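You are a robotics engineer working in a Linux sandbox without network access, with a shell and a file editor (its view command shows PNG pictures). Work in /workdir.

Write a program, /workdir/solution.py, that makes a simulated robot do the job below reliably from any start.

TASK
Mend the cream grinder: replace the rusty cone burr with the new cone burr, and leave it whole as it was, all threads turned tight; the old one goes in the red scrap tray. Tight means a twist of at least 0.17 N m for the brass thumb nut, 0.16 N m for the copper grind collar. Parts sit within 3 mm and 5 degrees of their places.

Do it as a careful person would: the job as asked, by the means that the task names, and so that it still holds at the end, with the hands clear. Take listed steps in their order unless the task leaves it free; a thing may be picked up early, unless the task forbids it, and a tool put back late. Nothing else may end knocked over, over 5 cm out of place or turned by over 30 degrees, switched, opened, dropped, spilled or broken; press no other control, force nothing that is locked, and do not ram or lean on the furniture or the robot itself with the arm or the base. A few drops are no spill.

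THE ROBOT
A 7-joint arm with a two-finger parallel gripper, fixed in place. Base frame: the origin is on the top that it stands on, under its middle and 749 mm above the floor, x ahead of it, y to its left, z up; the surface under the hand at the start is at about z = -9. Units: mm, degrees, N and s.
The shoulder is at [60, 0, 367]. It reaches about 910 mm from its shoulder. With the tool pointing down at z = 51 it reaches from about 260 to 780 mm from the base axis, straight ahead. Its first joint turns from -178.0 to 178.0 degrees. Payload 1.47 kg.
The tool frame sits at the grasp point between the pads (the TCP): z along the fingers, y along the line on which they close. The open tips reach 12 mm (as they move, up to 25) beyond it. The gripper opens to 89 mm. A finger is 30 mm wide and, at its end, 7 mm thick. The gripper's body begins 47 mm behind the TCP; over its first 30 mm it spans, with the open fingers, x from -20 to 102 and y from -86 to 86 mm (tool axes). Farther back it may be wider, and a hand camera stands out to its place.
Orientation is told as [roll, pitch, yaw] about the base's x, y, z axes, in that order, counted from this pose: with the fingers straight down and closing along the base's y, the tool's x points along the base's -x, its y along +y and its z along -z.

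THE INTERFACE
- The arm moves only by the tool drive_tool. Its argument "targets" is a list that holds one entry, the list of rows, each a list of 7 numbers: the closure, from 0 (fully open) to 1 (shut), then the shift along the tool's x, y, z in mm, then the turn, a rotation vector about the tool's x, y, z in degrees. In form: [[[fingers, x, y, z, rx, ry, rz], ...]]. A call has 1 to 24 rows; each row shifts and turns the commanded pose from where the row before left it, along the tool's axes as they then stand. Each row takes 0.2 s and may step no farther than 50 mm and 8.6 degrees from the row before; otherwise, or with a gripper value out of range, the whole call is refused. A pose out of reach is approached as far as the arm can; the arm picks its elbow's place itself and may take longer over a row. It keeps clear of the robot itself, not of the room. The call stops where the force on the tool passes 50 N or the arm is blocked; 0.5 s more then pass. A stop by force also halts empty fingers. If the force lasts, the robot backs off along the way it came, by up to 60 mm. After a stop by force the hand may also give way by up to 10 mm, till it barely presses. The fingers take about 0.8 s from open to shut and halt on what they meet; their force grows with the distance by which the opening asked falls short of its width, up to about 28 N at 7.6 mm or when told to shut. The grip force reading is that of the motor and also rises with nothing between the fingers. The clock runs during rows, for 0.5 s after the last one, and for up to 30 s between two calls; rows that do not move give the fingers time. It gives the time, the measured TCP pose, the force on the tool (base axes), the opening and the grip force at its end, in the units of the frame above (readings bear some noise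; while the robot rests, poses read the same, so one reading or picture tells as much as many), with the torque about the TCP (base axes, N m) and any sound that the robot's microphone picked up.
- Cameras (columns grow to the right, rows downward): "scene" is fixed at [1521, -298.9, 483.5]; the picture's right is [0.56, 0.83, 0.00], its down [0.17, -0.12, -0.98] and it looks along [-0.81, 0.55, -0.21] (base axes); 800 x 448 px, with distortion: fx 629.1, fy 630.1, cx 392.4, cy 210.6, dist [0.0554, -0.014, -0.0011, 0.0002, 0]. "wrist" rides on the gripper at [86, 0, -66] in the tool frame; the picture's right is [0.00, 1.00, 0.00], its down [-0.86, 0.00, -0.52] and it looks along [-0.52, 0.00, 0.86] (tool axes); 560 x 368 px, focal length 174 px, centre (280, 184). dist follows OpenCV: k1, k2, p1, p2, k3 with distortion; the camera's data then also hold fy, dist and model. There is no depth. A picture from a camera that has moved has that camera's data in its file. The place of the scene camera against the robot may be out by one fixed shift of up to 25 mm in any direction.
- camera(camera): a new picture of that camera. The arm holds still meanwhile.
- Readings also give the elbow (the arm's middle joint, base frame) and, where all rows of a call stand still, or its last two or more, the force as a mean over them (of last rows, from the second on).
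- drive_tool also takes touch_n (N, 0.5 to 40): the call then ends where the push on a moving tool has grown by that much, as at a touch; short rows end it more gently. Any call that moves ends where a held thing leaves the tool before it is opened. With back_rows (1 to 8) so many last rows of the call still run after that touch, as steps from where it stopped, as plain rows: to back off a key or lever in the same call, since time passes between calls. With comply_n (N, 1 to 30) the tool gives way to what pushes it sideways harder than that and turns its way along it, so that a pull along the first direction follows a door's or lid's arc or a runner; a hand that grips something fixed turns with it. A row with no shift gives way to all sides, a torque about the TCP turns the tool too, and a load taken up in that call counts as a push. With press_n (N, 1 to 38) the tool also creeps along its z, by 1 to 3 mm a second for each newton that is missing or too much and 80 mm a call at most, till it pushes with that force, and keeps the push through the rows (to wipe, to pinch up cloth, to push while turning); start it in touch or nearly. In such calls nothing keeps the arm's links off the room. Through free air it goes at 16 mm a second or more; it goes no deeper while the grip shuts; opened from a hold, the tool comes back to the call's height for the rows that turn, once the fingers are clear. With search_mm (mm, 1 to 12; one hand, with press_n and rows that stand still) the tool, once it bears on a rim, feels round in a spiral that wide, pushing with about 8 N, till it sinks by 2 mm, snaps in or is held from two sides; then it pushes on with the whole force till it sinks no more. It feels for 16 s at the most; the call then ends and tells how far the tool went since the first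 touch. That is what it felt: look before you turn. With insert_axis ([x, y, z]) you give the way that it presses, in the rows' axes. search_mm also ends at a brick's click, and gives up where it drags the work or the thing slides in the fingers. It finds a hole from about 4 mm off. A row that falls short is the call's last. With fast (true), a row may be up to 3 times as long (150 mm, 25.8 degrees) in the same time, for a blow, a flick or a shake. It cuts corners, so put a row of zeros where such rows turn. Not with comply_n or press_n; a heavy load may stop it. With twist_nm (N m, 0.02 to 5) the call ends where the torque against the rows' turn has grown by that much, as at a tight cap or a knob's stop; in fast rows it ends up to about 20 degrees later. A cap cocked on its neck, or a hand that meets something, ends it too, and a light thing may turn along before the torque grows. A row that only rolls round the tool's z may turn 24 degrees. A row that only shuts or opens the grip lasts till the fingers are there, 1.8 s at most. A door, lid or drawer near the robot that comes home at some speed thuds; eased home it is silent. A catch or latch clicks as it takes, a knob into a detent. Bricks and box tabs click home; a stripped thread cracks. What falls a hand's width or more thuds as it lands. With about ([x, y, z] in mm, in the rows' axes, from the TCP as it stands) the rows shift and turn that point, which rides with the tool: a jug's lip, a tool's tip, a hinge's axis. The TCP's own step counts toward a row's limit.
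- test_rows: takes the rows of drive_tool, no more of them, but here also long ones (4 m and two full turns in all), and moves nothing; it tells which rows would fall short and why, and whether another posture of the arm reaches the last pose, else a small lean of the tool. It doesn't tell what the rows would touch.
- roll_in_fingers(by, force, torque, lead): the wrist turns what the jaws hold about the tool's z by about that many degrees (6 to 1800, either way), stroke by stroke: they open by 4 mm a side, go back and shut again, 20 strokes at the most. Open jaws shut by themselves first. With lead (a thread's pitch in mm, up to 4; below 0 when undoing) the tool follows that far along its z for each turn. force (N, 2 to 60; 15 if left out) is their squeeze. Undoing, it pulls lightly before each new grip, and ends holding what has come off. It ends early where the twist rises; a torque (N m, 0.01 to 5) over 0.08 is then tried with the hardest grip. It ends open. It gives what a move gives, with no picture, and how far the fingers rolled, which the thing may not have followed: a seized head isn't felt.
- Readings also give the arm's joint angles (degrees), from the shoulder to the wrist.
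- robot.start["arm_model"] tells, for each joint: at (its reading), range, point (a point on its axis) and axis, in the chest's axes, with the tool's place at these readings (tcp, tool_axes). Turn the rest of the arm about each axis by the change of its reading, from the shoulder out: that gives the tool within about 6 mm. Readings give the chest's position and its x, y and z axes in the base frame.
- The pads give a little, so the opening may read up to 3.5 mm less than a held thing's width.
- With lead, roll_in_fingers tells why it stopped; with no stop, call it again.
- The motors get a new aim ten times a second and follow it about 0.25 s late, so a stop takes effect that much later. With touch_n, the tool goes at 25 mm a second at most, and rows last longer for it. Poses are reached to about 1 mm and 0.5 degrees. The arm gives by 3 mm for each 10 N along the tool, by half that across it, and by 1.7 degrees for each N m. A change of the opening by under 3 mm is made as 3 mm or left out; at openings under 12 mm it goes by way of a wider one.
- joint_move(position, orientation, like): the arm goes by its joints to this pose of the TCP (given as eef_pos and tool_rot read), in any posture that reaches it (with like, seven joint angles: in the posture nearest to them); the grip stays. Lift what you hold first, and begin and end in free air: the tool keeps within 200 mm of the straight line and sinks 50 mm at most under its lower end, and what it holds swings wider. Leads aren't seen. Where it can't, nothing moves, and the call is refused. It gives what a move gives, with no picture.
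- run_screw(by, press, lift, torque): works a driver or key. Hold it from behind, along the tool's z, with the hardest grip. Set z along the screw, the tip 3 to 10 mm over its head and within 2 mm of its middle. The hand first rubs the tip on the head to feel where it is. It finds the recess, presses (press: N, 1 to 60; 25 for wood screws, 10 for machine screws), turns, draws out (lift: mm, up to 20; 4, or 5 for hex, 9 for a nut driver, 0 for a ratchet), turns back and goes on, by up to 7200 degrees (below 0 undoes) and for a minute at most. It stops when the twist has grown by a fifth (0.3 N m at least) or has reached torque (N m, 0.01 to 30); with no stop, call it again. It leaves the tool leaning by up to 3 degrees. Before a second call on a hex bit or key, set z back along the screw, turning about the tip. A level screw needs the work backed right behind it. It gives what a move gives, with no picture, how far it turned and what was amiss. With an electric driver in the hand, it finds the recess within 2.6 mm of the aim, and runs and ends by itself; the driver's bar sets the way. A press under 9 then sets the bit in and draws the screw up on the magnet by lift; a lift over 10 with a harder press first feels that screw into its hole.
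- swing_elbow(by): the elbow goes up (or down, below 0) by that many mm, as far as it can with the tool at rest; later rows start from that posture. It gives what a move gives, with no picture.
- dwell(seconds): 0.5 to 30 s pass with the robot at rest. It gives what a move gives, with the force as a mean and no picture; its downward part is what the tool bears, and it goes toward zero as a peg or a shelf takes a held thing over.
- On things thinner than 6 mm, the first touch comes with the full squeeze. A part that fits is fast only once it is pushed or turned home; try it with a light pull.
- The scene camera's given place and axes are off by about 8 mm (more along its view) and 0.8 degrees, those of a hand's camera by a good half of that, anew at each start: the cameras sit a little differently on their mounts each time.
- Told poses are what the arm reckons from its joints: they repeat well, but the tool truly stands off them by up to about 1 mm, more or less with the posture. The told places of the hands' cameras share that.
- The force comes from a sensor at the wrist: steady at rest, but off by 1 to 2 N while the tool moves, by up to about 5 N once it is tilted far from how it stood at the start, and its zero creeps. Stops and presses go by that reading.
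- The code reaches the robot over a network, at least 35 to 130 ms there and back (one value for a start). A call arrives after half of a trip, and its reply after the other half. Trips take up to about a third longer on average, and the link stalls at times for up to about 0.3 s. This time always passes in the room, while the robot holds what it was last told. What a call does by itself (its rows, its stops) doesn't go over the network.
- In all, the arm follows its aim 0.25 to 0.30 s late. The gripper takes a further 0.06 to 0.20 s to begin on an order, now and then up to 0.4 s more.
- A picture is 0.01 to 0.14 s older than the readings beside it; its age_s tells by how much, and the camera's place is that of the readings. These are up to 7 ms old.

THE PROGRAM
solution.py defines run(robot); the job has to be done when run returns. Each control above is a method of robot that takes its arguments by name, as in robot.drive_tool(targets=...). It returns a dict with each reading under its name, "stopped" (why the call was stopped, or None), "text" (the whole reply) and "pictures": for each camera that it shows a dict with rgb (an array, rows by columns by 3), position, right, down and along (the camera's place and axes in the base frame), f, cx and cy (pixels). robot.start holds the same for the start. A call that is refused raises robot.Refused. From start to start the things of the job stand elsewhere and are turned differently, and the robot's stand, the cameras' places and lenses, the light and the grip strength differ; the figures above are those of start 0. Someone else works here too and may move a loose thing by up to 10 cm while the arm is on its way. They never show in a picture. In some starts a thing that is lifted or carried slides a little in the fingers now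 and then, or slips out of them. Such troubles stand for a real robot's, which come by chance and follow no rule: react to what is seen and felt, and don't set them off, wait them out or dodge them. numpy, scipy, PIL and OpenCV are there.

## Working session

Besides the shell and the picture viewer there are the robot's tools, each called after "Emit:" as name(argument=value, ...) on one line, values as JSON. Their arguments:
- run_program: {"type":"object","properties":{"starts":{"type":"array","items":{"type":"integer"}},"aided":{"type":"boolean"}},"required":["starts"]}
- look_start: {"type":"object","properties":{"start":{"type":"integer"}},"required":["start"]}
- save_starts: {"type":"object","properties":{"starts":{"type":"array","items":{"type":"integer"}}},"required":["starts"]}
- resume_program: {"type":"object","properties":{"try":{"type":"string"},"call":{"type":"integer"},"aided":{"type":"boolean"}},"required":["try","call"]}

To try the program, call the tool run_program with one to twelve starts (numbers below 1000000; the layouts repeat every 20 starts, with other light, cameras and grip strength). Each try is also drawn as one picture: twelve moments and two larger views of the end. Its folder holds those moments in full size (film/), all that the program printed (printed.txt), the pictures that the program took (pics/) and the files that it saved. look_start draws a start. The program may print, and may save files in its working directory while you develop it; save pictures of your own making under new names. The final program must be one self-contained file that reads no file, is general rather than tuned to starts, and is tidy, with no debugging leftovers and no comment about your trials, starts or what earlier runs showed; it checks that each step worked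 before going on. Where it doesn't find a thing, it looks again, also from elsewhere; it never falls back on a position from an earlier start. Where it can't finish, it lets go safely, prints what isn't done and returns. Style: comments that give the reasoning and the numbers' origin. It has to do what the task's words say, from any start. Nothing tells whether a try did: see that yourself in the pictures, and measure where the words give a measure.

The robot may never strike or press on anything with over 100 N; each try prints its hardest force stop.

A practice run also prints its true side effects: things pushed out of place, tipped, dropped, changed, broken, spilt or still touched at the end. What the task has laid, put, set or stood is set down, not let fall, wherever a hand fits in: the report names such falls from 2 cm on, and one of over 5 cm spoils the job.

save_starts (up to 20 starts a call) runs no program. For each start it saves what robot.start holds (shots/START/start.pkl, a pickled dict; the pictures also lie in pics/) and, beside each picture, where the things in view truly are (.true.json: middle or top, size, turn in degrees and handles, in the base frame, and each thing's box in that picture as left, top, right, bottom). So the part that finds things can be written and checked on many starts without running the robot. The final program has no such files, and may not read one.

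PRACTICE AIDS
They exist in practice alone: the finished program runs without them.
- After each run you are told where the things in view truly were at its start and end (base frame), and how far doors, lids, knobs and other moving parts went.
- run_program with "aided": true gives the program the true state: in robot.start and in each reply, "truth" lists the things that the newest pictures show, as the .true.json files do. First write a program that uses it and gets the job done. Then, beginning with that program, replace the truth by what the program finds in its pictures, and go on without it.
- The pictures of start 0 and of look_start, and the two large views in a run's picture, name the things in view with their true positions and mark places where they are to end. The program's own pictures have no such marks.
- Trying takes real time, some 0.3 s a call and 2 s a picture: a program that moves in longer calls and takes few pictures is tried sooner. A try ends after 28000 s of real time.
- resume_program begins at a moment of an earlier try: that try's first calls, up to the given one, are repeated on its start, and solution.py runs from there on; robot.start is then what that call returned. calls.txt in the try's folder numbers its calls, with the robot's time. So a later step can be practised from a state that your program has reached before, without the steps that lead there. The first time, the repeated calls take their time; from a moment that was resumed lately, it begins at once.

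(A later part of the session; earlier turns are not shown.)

View /workdir/v/scenes10.png

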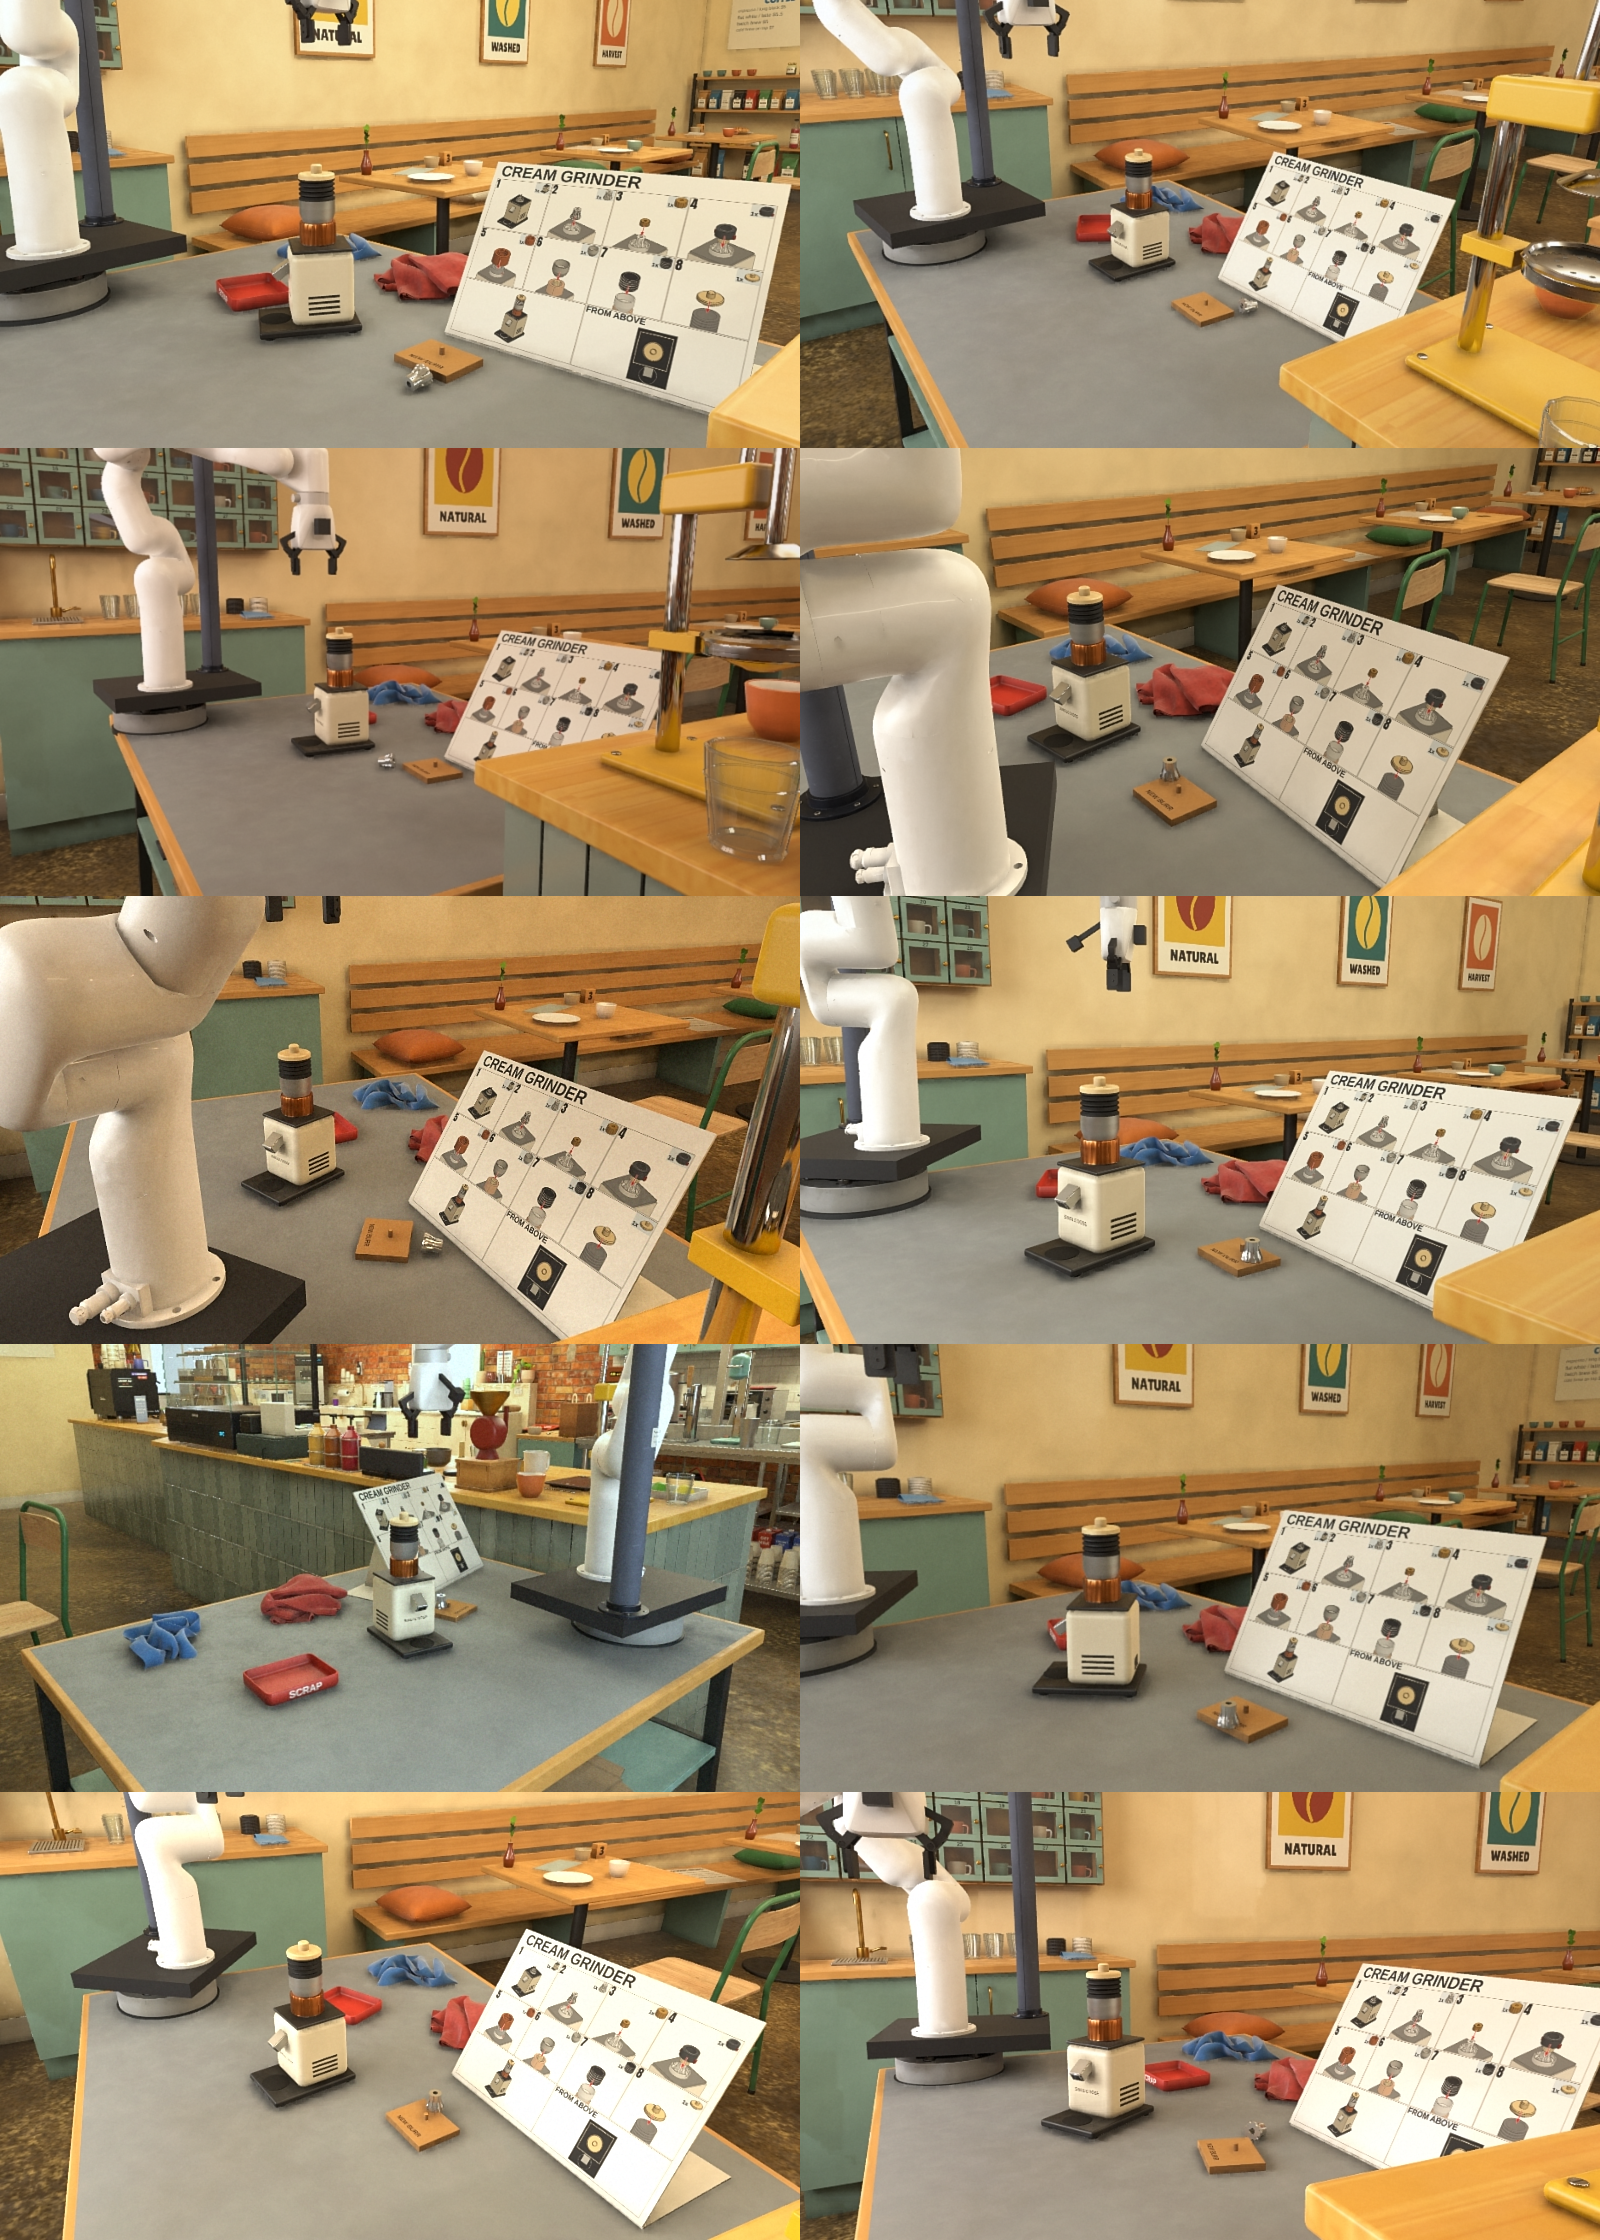

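View /workdir/v/wrists.png

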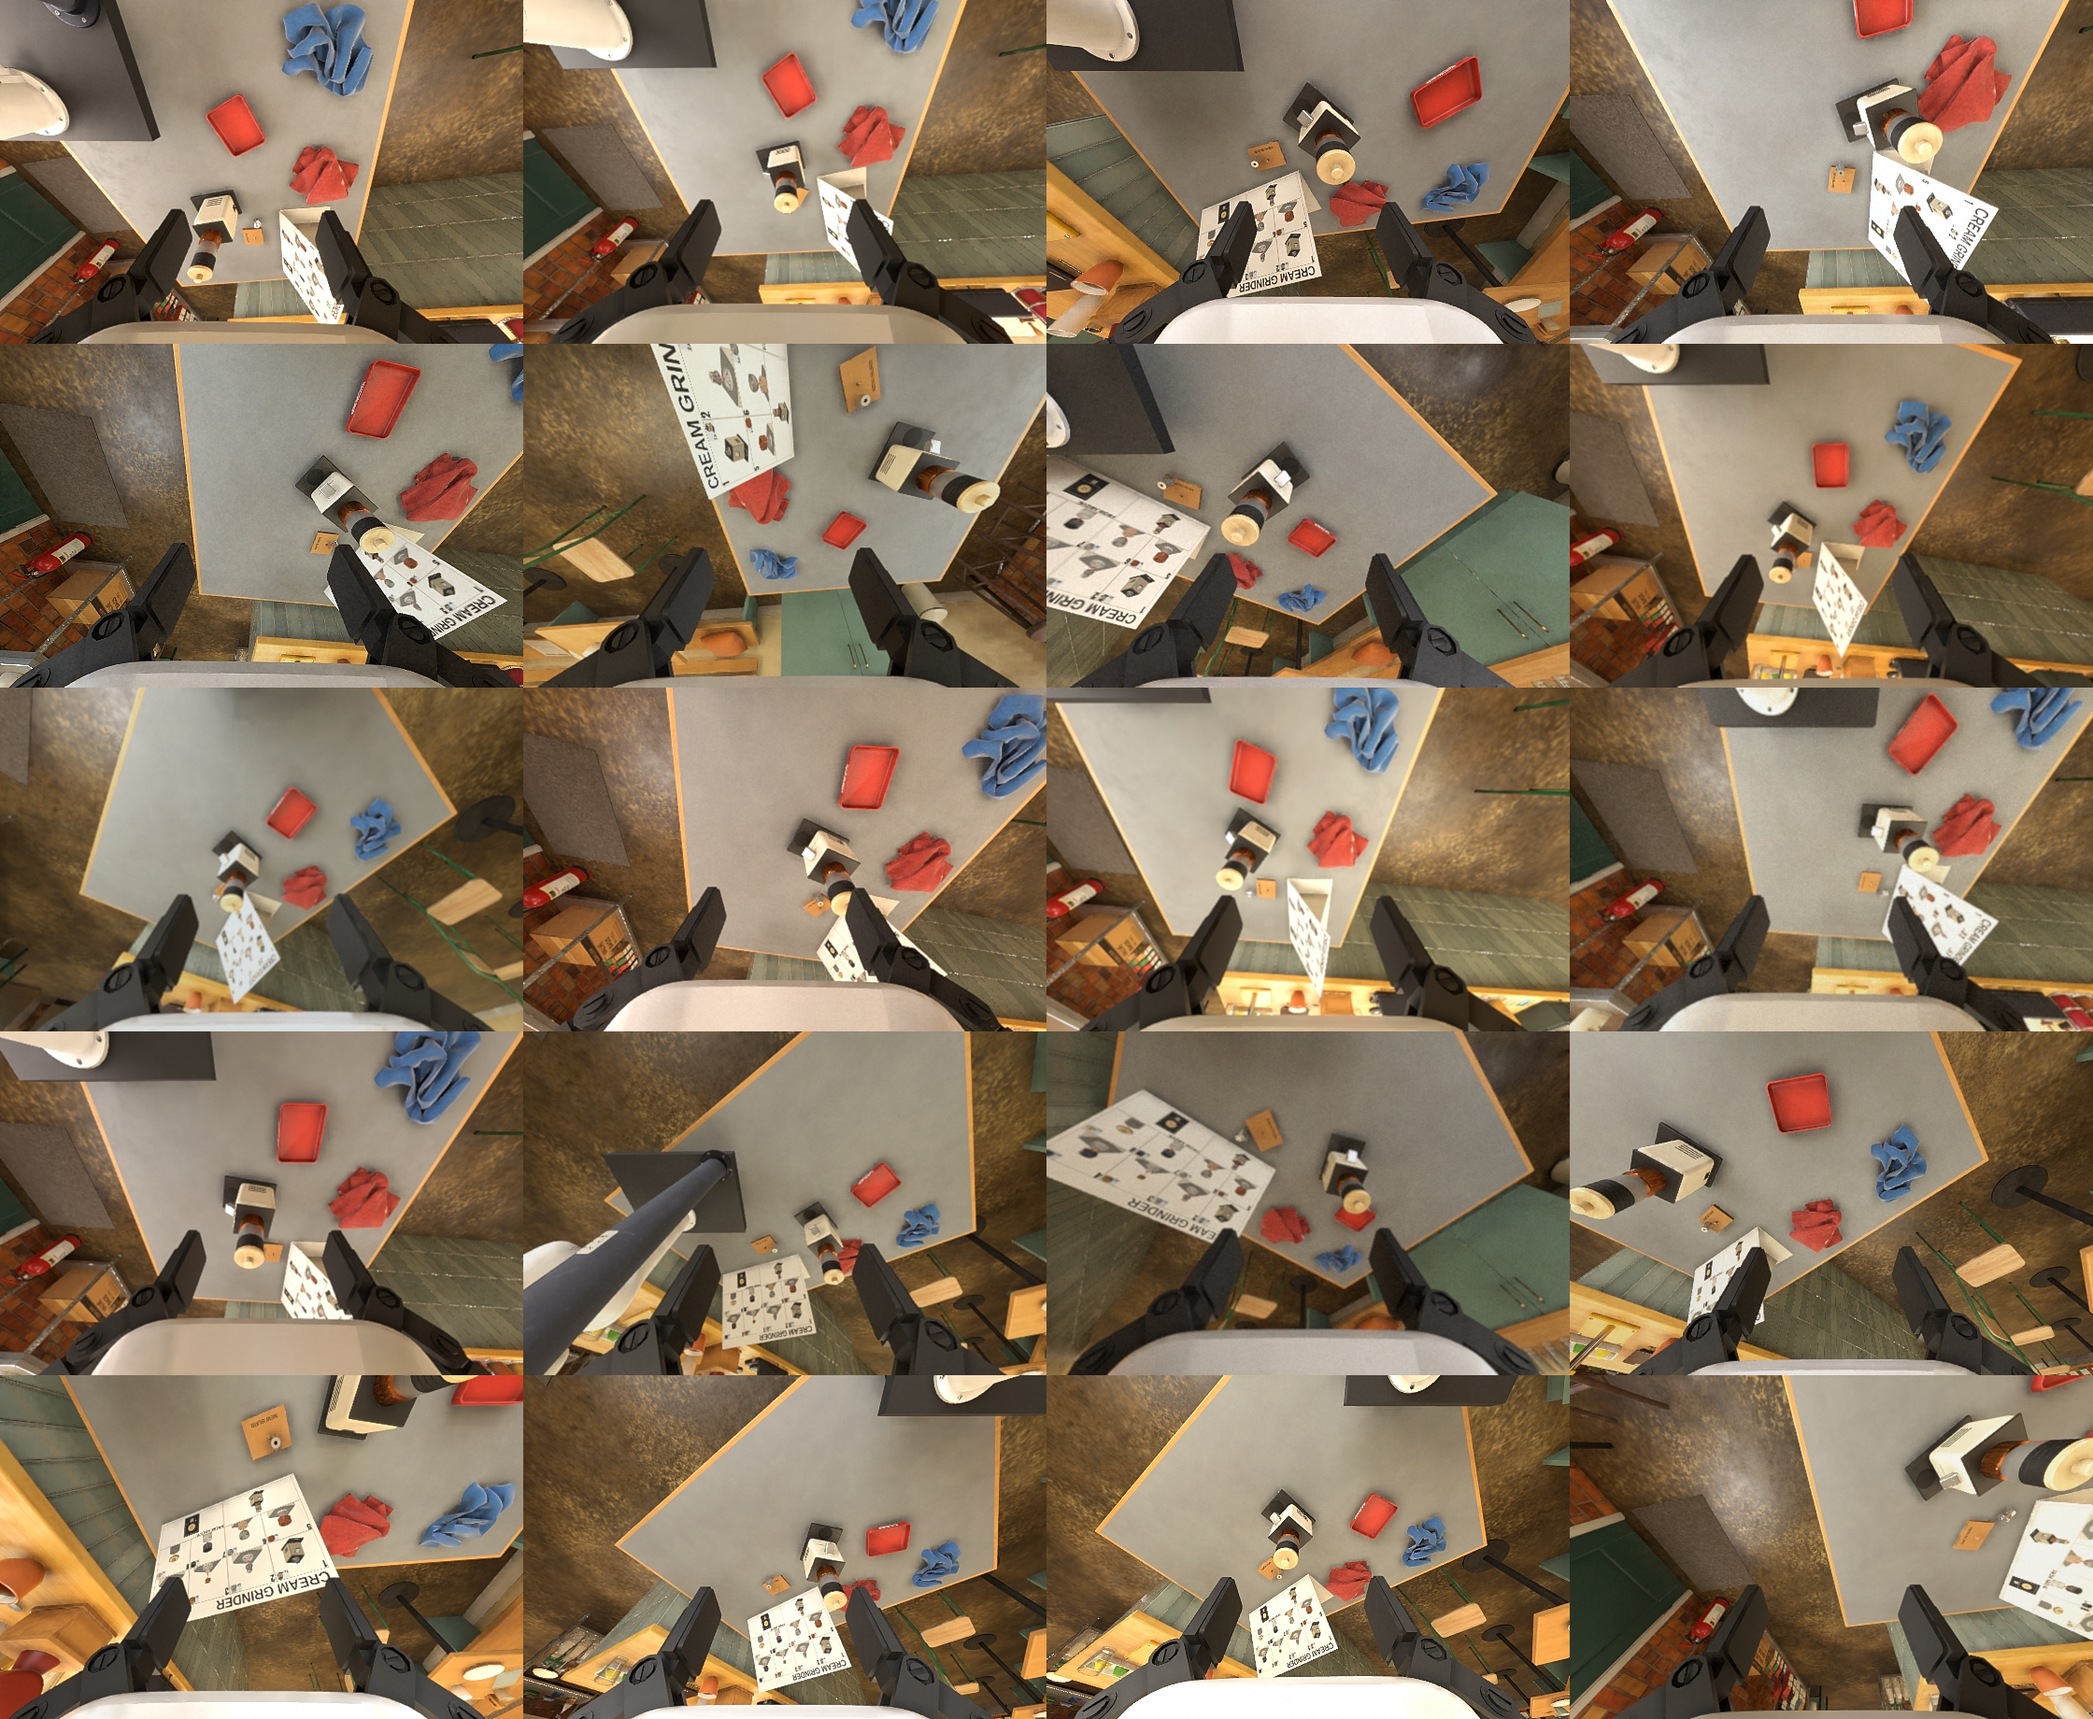

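```bash
mkdir -p /workdir/dev; cd /workdir/dev; cat > base.py <<'EOF'
import numpy as np, cv2, pickle, time
from scipy.spatial.transform import Rotation as Rot
np.set_printoptions(precision=2, suppress=True, linewidth=160)
R0=np.diag([-1.,1.,-1.])
def rot_of(rpy): return Rot.from_euler('xyz',rpy,degrees=True).as_matrix()@R0
def rpy_of(R): return Rot.from_matrix(R@R0.T).as_euler('xyz',degrees=True)
def turn(axis,deg): 
    a=np.asarray(axis,float); return Rot.from_rotvec(a/np.linalg.norm(a)*np.radians(deg)).as_matrix()
def down(heading,lean=0.):
    """tool x (camera side) points along heading; lean>0 raises the camera side"""
    return turn([0,0,1],heading+180)@R0@turn([0,1,0],lean)
class Arm:
    def __init__(s,robot):
        s.r=robot; s.take(robot.start); s.c=0. if s.last['opening']>85 else (1. if s.last['gripper_force']>5 else 1-s.last['opening']/89)
        s.truth={}; s.note(robot.start); s.n=0
    def note(s,o):
        for t in o.get('truth',[]) or []:
            if 'centre' in t: s.truth[t['name']]=t
    def take(s,o):
        s.last=o; s.p=np.array(o['eef_pos'],float); s.R=rot_of(o['tool_rot']); s.q=np.array(o['joint angles']); return o
    def say(s,tag=''):
        o=s.last
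        print(tag,'t',o['clock'],'p',o['eef_pos'],'r',o['tool_rot'],'F',o['ft_force'],'T',o['torque'],'open',o['opening'],o['gripper_force'],'q',o['joint angles'],'STOP' if o['stopped'] else '',o['stopped'] or '')
    def rows(s,rows,**k):
        return s.take(s.r.drive_tool(targets=[[[float(v) for v in r] for r in rows]],**k))
    def move(s,p,R=None,step=40,still=0,**k):
        R=s.R if R is None else R; p=np.asarray(p,float)
        for _ in range(5):
            rv=Rot.from_matrix(s.R.T@R).as_rotvec(); d=p-s.p
            n=max(1,int(np.ceil(np.linalg.norm(d)/step)),int(np.ceil(np.degrees(np.linalg.norm(rv))/8)))
            rows=[];Rc=s.R
            for i in range(min(n,24-still)):
                rows.append([s.c,*(Rc.T@d/n),*np.degrees(rv/n)]); Rc=Rc@Rot.from_rotvec(rv/n).as_matrix()
            o=s.rows(rows+[[s.c,0,0,0,0,0,0]]*still,**k)
            if n<=24-still or o['stopped']: return o
    def grip(s,c,n=1):
        s.c=c; return s.rows([[c,0,0,0,0,0,0]]*n)
    def pic(s,cam='wrist',tag=None):
        o=s.r.camera(camera=cam); s.note(o)
        P=o['pictures'][cam]; P['p']=s.p.copy(); P['R']=s.R.copy(); P['truth']=o.get('truth'); P['opening']=s.last['opening']
        s.n+=1
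        pickle.dump(P,open(f'p{s.n:03d}_{tag or cam}.pkl','wb'))
        return o
    def show(s,*names):
        for n,t in s.truth.items():
            if not names or any(k in n for k in names): print('   ',n,t['centre'],t.get('size'),t.get('yaw'),t.get('tilt'),t.get('foot_top_z'),{k:v for k,v in t.items() if k not in('name','centre','size','yaw','tilt','foot_top_z','box','corners','own_corners')})
EOF
cat > e1.py <<'EOF'
def run(robot):
    a=Arm(robot); print([m for m in dir(robot) if not m.startswith('_')]); print(type(robot.start['truth']))
    a.show()
    g=np.array(a.truth['bellows lid']['centre']); az=np.degrees(np.arctan2(g[1],g[0]-60))
    o=a.take(robot.joint_move(position=[g[0],g[1],340.],orientation=list(rpy_of(down(az))),like=[az,0,0,100,0,80,0])); print(o['text']); print(o.keys())
    o=a.pic(); print(o['text'],o.keys())
    o=a.move([g[0],g[1],290],down(az)); print(o['text'],o.keys(),o['pictures'].keys())
    a.pic(); a.pic('scene')
    for c in (0.25,0.5,0.75,0.9,1):
        a.move([g[0],g[1],310],down(az)); a.grip(c); a.say(c); a.pic()
    a.grip(0)
    b=np.array(a.truth['new cone burr']['centre'])
    a.move([b[0],b[1],310],down(az-90)); a.say(); a.pic()
    a.move([b[0],b[1],120],down(az-90)); a.say(); a.pic()
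    a.move([b[0],b[1],60],down(az-90)); a.say(); a.pic(); a.pic('scene')
    a.move([b[0],b[1],35],down(az-90),touch_n=5); a.say(); a.pic()
    print(robot.test_rows(targets=[[[0,0,0,-200,0,0,0],[0,0,-500,0,0,0,0]]]))
    a.show()
EOF
cat base.py e1.py > ../solution.py
```

```text
(no output)
```

Emit:
run_program(starts=[4], aided=true)

```text
start 4: the program ran to its end; ended at 24 s after 31 calls; force stops 0; side effects: none; picture: runs/002_start4/film.png
truly, at the start (base frame, mm): cream grinder middle [483.0, 195.0, 85.0], turned -38.0 degrees; new cone burr middle [710.0, 272.0, 21.0], turned -136.0 degrees; dosing hopper middle [495.0, 210.0, 184.0], turned -38.0 degrees; bellows middle [495.0, 210.0, 220.0], turned -38.0 degrees; bellows lid middle [495.0, 210.0, 248.0], turned -38.0 degrees; copper grind collar middle [495.0, 210.0, 154.0], turned -38.0 degrees; red scrap tray top [271.0, 275.0, -2.0], turned -10.0 degrees
truly, at the end (base frame, mm): cream grinder middle [483.0, 195.0, 85.0], turned -38.0 degrees; new cone burr middle [710.0, 272.0, 21.0], turned -136.0 degrees; dosing hopper middle [495.0, 210.0, 184.0], turned -38.0 degrees; bellows middle [495.0, 210.0, 220.0], turned -38.0 degrees; bellows lid middle [495.0, 210.0, 248.0], turned -38.0 degrees; copper grind collar middle [495.0, 210.0, 154.0], turned -38.0 degrees; red scrap tray top [271.0, 275.0, -2.0], turned -10.0 degrees; spare part card middle [711.0, 233.0, 6.0], turned -8.0 degrees; grinder leaflet middle [841.0, 445.0, 126.0], turned -16.0 degrees; red t-shirt middle [506.0, 544.0, 16.0], its own corners (two of the hem, then the upper outer ends) [[522.0, 492.0, -3.0], [500.0, 549.0, -5.0], [571.0, 569.0, -5.0], [386.0, 516.0, -5.0]], the middle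 of its top edge [477.0, 594.0, -4.0], 22% lying open; red scrap tray middle [271.0, 275.0, 6.0], turned -10.0 degrees
tilt': 0, 'foot_top_z': [-6.0, 176.0]}, {'name': 'new cone burr', 'centre': [710.0, 272.0, 21.0], 'size': [31.0, 31.0, 30.0], 'yaw': -136.0, 'tilt': 0, 'foot_top_z': [6.0, 36.0]}, {'name': 'dosing hopper', 'centre': [495.0, 210.0, 184.0], 'size': [58.0, 58.0, 45.0], 'yaw': -38.0, 'tilt': 0, 'foot_top_z': [162.0, 207.0]}, {'name': 'bellows', 'centre': [495.0, 210.0, 220.0], 'size': [58.0, 58.0, 42.0], 'yaw': -38.0, 'tilt': 0, 'foot_top_z': [199.0, 241.0]}, {'name': 'bellows lid', 'centre': [495.0, 210.0, 248.0], 'size': [58.0, 58.0, 29.0], 'yaw': -38.0, 'tilt': 0, 'foot_top_z': [234.0, 263.0]}, {'name': 'copper grind collar', 'centre': [495.0, 210.0, 154.0], 'size': [59.0, 59.0, 34.0], 'yaw': -38.0, 'tilt': 0, 'foot_top_z': [137.0, 171.0]}, {'name': 'red scrap tray', 'top': [271.0, 275.0, -2.0], 'size': [128.0, 98.0], 'yaw': -10.0}, {'name': 'spare part card', 'centre': [711.0, 233.0, 6.0], 'size': [100.0, 80.0, 24.0], 'yaw': -8.0, 'tilt': 0, 'foot_top_z': [-6.0, 18.0]}, {'name': 'grinder leaflet', 'centre': [841.0, 445.0, 126.0], 'size': [420.0, 193.0, 265.0], 'yaw': -16.0, 'tilt': 0, 'foot_top_z': [-6.0, 259.0]}, {'name': 'red t-shirt', 'centre': [506.0, 544.0, 16.0], 'corners': [[489.0, 654.0, 4.0], [383.0, 505.0, -1.0], [509.0, 433.0, 9.0], [601.0, 536.0, 10.0]], 'top_z': 59.0, 'own_corners': [[522.0, 492.0, -3.0], [500.0, 549.0, -5.0], [571.0, 569.0, -5.0], [386.0, 516.0, -5.0]], 'lies_open': 0.22, 'neck': [477.0, 594.0, -4.0]}, {'name': 'red scrap tray', 'centre': [271.0, 275.0, 6.0], 'size': [140.0, 110.0, 25.0], 'yaw': -10.0, 'tilt': 0, 'foot_top_z': [-6.0, 19.0]}], 'pictures': {}}
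    cream grinder [483.0, 195.0, 85.0] [116.0, 162.0, 182.0] -38.0 0 [-6.0, 176.0] {}
    new cone burr [710.0, 272.0, 21.0] [31.0, 31.0, 30.0] -136.0 0 [6.0, 36.0] {}
    dosing hopper [495.0, 210.0, 184.0] [58.0, 58.0, 45.0] -38.0 0 [162.0, 207.0] {}
    bellows [495.0, 210.0, 220.0] [58.0, 58.0, 42.0] -38.0 0 [199.0, 241.0] {}
    bellows lid [495.0, 210.0, 248.0] [58.0, 58.0, 29.0] -38.0 0 [234.0, 263.0] {}
    copper grind collar [495.0, 210.0, 154.0] [59.0, 59.0, 34.0] -38.0 0 [137.0, 171.0] {}
    spare part card [711.0, 233.0, 6.0] [100.0, 80.0, 24.0] -8.0 0 [-6.0, 18.0] {}
    red scrap tray [271.0, 275.0, 6.0] [140.0, 110.0, 25.0] -10.0 0 [-6.0, 19.0] {}
    red t-shirt [506.0, 544.0, 16.0] None None None None {'top_z': 59.0, 'lies_open': 0.22, 'neck': [477.0, 594.0, -4.0]}
    grinder leaflet [841.0, 445.0, 126.0] [420.0, 193.0, 265.0] -16.0 0 [-6.0, 259.0] {}
```

```bash
cd /workdir; ls runs/* runs/*/pics; cut -c1-900 runs/002_start4/printed.txt; cat runs/002_start4/calls.txt | cut -c1-200
```

```text
runs/002_start4:
calls.txt
film
film.png
p001_wrist.pkl
p002_wrist.pkl
p003_scene.pkl
p004_wrist.pkl
p005_wrist.pkl
p006_wrist.pkl
p007_wrist.pkl
p008_wrist.pkl
p009_wrist.pkl
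p010_wrist.pkl
p011_wrist.pkl
p012_scene.pkl
p013_wrist.pkl
pics
printed.txt
solution.py

runs/002_start4/pics:
000_scene.json
000_scene.png
000_wrist.json
000_wrist.png
002_wrist.json
002_wrist.png
004_wrist.json
004_wrist.png
005_scene.json
005_scene.png
008_wrist.json
008_wrist.png
011_wrist.json
011_wrist.png
015_wrist.json
015_wrist.png
018_wrist.json
018_wrist.png
021_wrist.json
021_wrist.png
025_wrist.json
025_wrist.png
028_wrist.json
028_wrist.png
030_wrist.json
030_wrist.png
031_scene.json
031_scene.png
033_wrist.json
033_wrist.png
['Refused', 'start']
<class 'list'>
    cream grinder [483.0, 195.0, 85.0] [116.0, 162.0, 182.0] -38.0 0 [-6.0, 176.0] {}
    new cone burr [710.0, 272.0, 21.0] [31.0, 31.0, 30.0] -136.0 0 [6.0, 36.0] {}
    dosing hopper [495.0, 210.0, 184.0] [58.0, 58.0, 45.0] -38.0 0 [162.0, 207.0] {}
    bellows [495.0, 210.0, 220.0] [58.0, 58.0, 42.0] -38.0 0 [199.0, 241.0] {}
    bellows lid [495.0, 210.0, 248.0] [58.0, 58.0, 29.0] -38.0 0 [234.0, 263.0] {}
    copper grind collar [495.0, 210.0, 154.0] [59.0, 59.0, 34.0] -38.0 0 [137.0, 171.0] {}
clock: 3.5
eef_pos: [495.5, 209.9, 339.4]
tool_rot: [0.0, 0.0, -154.5]
ft_force: [0.3, 0.2, -0.3]
torque: [-0.03, 0.05, 0.0]
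opening: 88.7
gripper_force: 0.0
joint angles: [30.8, 2.2, -5.2, 112.4, 0.2, 65.5, 0.1]
elbow: [117.0, 28.0, 658.0]
chest position: [-0.1, 0.1, 366.8]
chest axes: [[1.0, 0.0, 0.0], [0.0, 1.0, 0.0], [0.0, 0.0, 1.0]]
dict_keys(['stopped', 'text', 'clock', 'eef_pos', 'tool_rot', 'ft_force', 'torque', 'opening', 'gripper_force', 'joint angles', 'elbow', 'chest position', 'chest axes', 'truth', 'pictures'])
taken dict_keys(['stopped', 'text', 'taken', 'truth', 'pictures'])
clock: 4.6
eef_pos: [494.3, 210.2, 291.4]
tool_rot: [0.0, -0.1, -153.8]
ft_force: [0.2, -0.1, 0.3]
torque: [0.01, 0.02, 0.0]
opening: 88.7
gripper_force: 0.1
joint angles: [30.6, 4.6, -4.9, 117.6, 0.5, 58.0, -0.7]
elbow: [126.9, 35.0, 655.0]
joints allow a turn about the tool's z of: [170.0, -170.0]
chest position: [-0.1, 0.1, 366.8]
chest axes: [[1.0, 0.0, 0.0], [0.0, 1.0, 0.0], [0.0, 0.0, 1.0]] dict_keys(['stopped', 'text', 'clock', 'eef_pos', 'tool_rot', 'ft_force', 'torque', 'opening', 'gripper_force', 'joint angles', 'elbow', "joints allow a turn about the tool's z of", 'chest position', 'chest axes', 'truth', 'pictures']) dict_keys([])
0.25 t 6.7 p [495.0, 209.5, 309.1] r [0.0, 0.1, -154.4] F [0.3, -0.1, -0.2] T [0.01, 0.04, 0.01] open 66.9 0.1 q [30.5, 3.4, -4.8, 116.0, 0.3, 60.5, -0.1]  
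0.5 t 8.7 p [494.9, 210.8, 309.9] r [0.0, 0.1, -154.4] F [0.4, 0.1, 0.0] T [-0.02, 0.07, 0.01] open 44.8 0.0 q [30.5, 3.5, -4.7, 115.8, 0.3, 60.6, 0.0]  
0.75 t 10.8 p [494.7, 209.0, 309.7] r [0.0, 0.1, -153.9] F [0.1, -0.1, -0.1] T [0.01, 0.02, 0.0] open 22.0 0.0 q [30.4, 3.3, -4.8, 116.0, 0.3, 60.6, -0.7]  
0.9 t 12.6 p [495.2, 211.0, 310.2] r [0.2, -0.3, -154.4] F [0.0, 0.0, 0.1] T [0.01, 0.0, 0.0] open 8.0 0.0 q [30.5, 3.9, -4.7, 115.1, 0.1, 61.3, 0.2]  
1 t 14.4 p [495.3, 209.4, 310.1] r [0.0, 0.1, -154.4] F [0.3, 0.0, -0.3] T [0.0, 0.04, 0.0] open 0.0 22.7 q [30.4, 3.4, -4.8, 115.9, 0.3, 60.6, -0.1]  
 t 19.2 p [702.0, 270.2, 310.3] r [-0.1, -0.1, 119.1] F [-0.7, -0.7, -0.2] T [0.12, -0.1, 0.0] open 88.7 0.1 q [24.4, 63.6, -8.2, 21.6, 7.4, 94.9, 82.3]  
 t 21.3 p [709.0, 272.5, 119.3] r [-0.1, -0.2, 116.0] F [0.1, 0.4, 0.0] T [-0.06, 0.02, 0.01] open 88.7 0.0 q [26.6, 64.2, -8.0, 52.4, 8.3, 63.9, 83.4]  
 t 22.3 p [710.1, 272.1, 61.0] r [0.2, -0.1, 115.5] F [0.7, -0.2, -0.2] T [0.03, 0.1, 0.01] open 88.7 0.2 q [26.2, 71.4, -7.8, 48.7, 8.5, 60.4, 84.0]  
 t 24.1 p [709.5, 271.6, 34.4] r [0.1, 0.3, 115.9] F [0.2, 0.5, -0.2] T [-0.05, 0.04, 0.02] open 88.7 0.0 q [26.3, 74.6, -7.8, 47.2, 8.4, 58.7, 83.9]  
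{'stopped': None, 'text': 'would fall short: row 2 (row 2: the arm is stretched; short by 490.0 mm and 0.0 degrees; no clear posture reaches the last pose from here)', 'would fall short': 'row 2 (row 2: the arm is stretched; short by 490.0 mm and 0.0 degrees; no clear posture reaches the last pose from here)', 'truth': [{'name': 'cream grinder', 'centre': [483.0, 195.0, 85.0], 'size': [116.0, 162.0, 182.0], 'yaw': -38.0, 'tilt': 0, 'foot_top_z': [-6.0, 176.0]}, {'name': 'new cone burr', 'centre': [710.0, 272.0, 21.0], 'size': [31.0, 31.0, 30.0], 'yaw': -136.0, 'tilt': 0, 'foot_top_z': [6.0, 36.0]}, {'name': 'dosing hopper', 'centre': [495.0, 210.0, 184.0], 'size': [58.0, 58.0, 45.0], 'yaw': -38.0, 'tilt': 0, 'foot_top_z': [162.0, 207.0]}, {'name': 'bellows', 'centre': [495.0, 210.0, 220.0], 'size': [58.0, 58.0, 42.0], 'yaw': -38.0, 'tilt': 0, 'foot_top_z': [199.0, 241.0]}, {'name': 'bell
    cream grinder [483.0, 195.0, 85.0] [116.0, 162.0, 182.0] -38.0 0 [-6.0, 176.0] {}
    new cone burr [710.0, 272.0, 21.0] [31.0, 31.0, 30.0] -136.0 0 [6.0, 36.0] {}
    dosing hopper [495.0, 210.0, 184.0] [58.0, 58.0, 45.0] -38.0 0 [162.0, 207.0] {}
    bellows [495.0, 210.0, 220.0] [58.0, 58.0, 42.0] -38.0 0 [199.0, 241.0] {}
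    bellows lid [495.0, 210.0, 248.0] [58.0, 58.0, 29.0] -38.0 0 [234.0, 263.0] {}
    copper grind collar [495.0, 210.0, 154.0] [59.0, 59.0, 34.0] -38.0 0 [137.0, 171.0] {}
    spare part card [711.0, 233.0, 6.0] [100.0, 80.0, 24.0] -8.0 0 [-6.0, 18.0] {}
    red scrap tray [271.0, 275.0, 6.0] [140.0, 110.0, 25.0] -10.0 0 [-6.0, 19.0] {}
    red t-shirt [506.0, 544.0, 16.0] None None None None {'top_z': 59.0, 'lies_open': 0.22, 'neck': [477.0, 594.0, -4.0]}
    grinder leaflet [841.0, 445.0, 126.0] [420.0, 193.0, 265.0] -16.0 0 [-6.0, 259.0] {}
1 3.5 s joint_move
2 3.6 s camera
3 4.6 s drive_tool
4 4.6 s camera
5 4.7 s camera
6 5.5 s drive_tool
7 6.7 s drive_tool
8 6.8 s camera
9 7.5 s drive_tool
10 8.7 s drive_tool
11 8.8 s camera
12 9.6 s drive_tool
13 10.8 s drive_tool
14 10.8 s camera
15 11.6 s drive_tool
16 12.6 s drive_tool
17 12.7 s camera
18 13.4 s drive_tool
19 14.4 s drive_tool
20 14.6 s camera
21 16.2 s drive_tool
22 19.2 s drive_tool
23 19.3 s camera
24 21.3 s drive_tool
25 21.4 s camera
26 22.3 s drive_tool
27 22.4 s camera
28 22.5 s camera
29 24.1 s drive_tool
30 24.2 s camera
31 24.2 s test_rows
```

View /workdir/runs/002_start4/film.png

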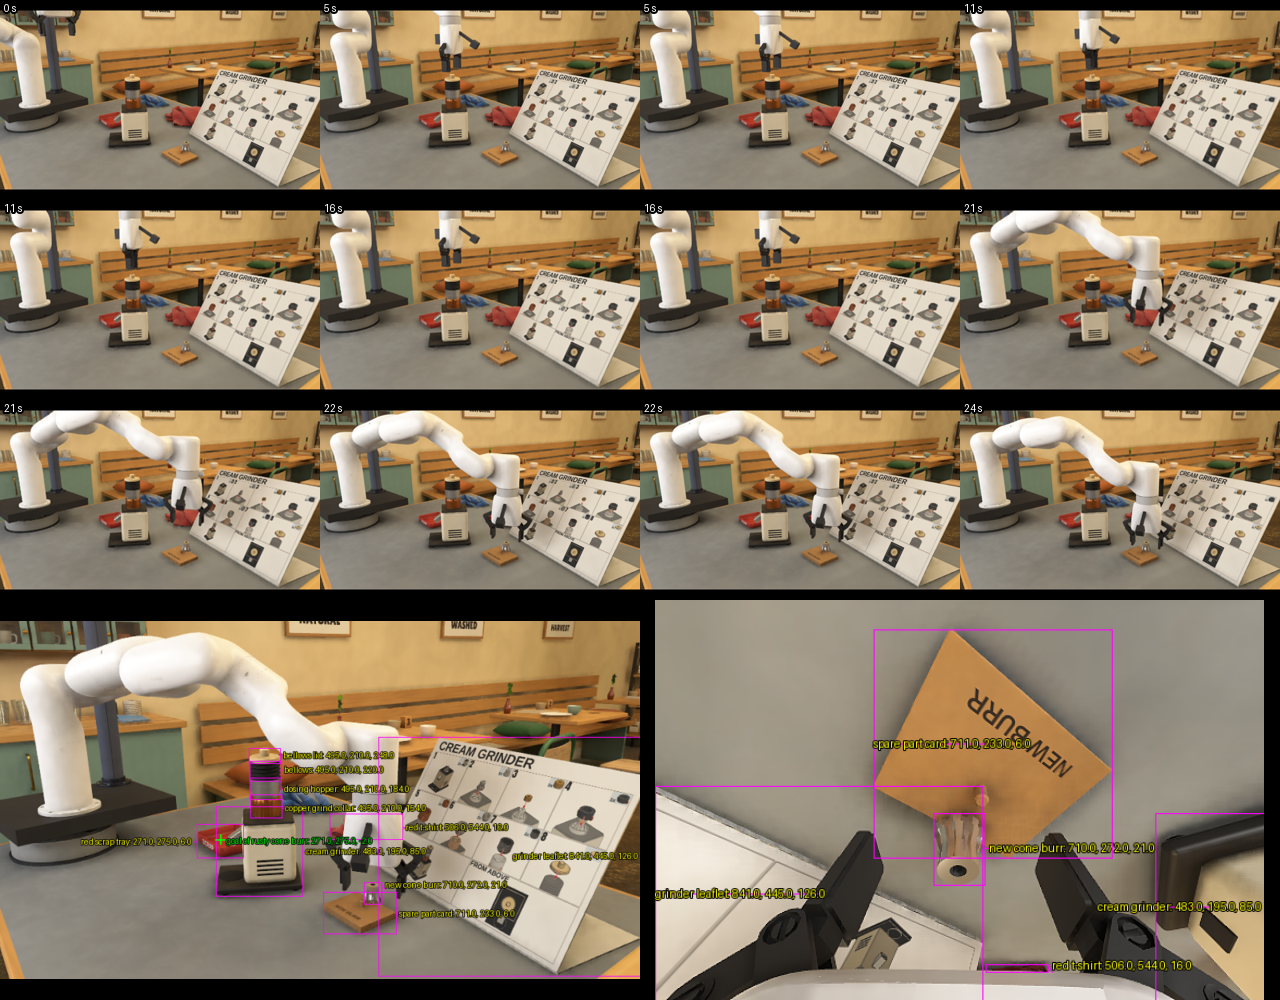

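```bash
cd /workdir; cat > dev/sheet.py <<'EOF'
import sys,glob,pickle,numpy as np,cv2,argparse
from PIL import Image
ap=argparse.ArgumentParser(); ap.add_argument('files',nargs='+'); ap.add_argument('-c',type=int,default=3); ap.add_argument('-z',type=float,default=1); ap.add_argument('-b',default=None); ap.add_argument('-o',default='/workdir/v/s.png')
a=ap.parse_args()
ims=[]
for f in a.files:
    im=pickle.load(open(f,'rb'))['rgb'] if f.endswith('pkl') else np.array(Image.open(f).convert('RGB'))
    if a.b: l,t,r,b=map(int,a.b.split(',')); im=im[t:b,l:r]
    im=cv2.resize(np.ascontiguousarray(im),None,fx=a.z,fy=a.z,interpolation=cv2.INTER_CUBIC if a.z>=1 else cv2.INTER_AREA)
    if ims and im.shape!=ims[0].shape: im=cv2.resize(im,ims[0].shape[1::-1],interpolation=cv2.INTER_AREA)
    lab=f.replace('runs/','').replace('pics/','').replace('.pkl','').replace('.png','')
    cv2.putText(im,lab,(3,14),0,0.45,(0,0,0),3); cv2.putText(im,lab,(3,14),0,0.45,(255,255,0),1)
    ims.append(im)
while len(ims)%a.c: ims.append(ims[0]*0)
Image.fromarray(np.vstack([np.hstack(ims[i:i+a.c]) for i in range(0,len(ims),a.c)])).save(a.o)
EOF
python3 dev/sheet.py runs/002_start4/p0{01,02,05,08,10,13}*.pkl -c 3 -z 1.1; python3 dev/sheet.py runs/002_start4/p0{11,13}*.pkl -c 2 -z 6 -b 220,150,340,280 -o v/z.png
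```

```text
(no output)
```

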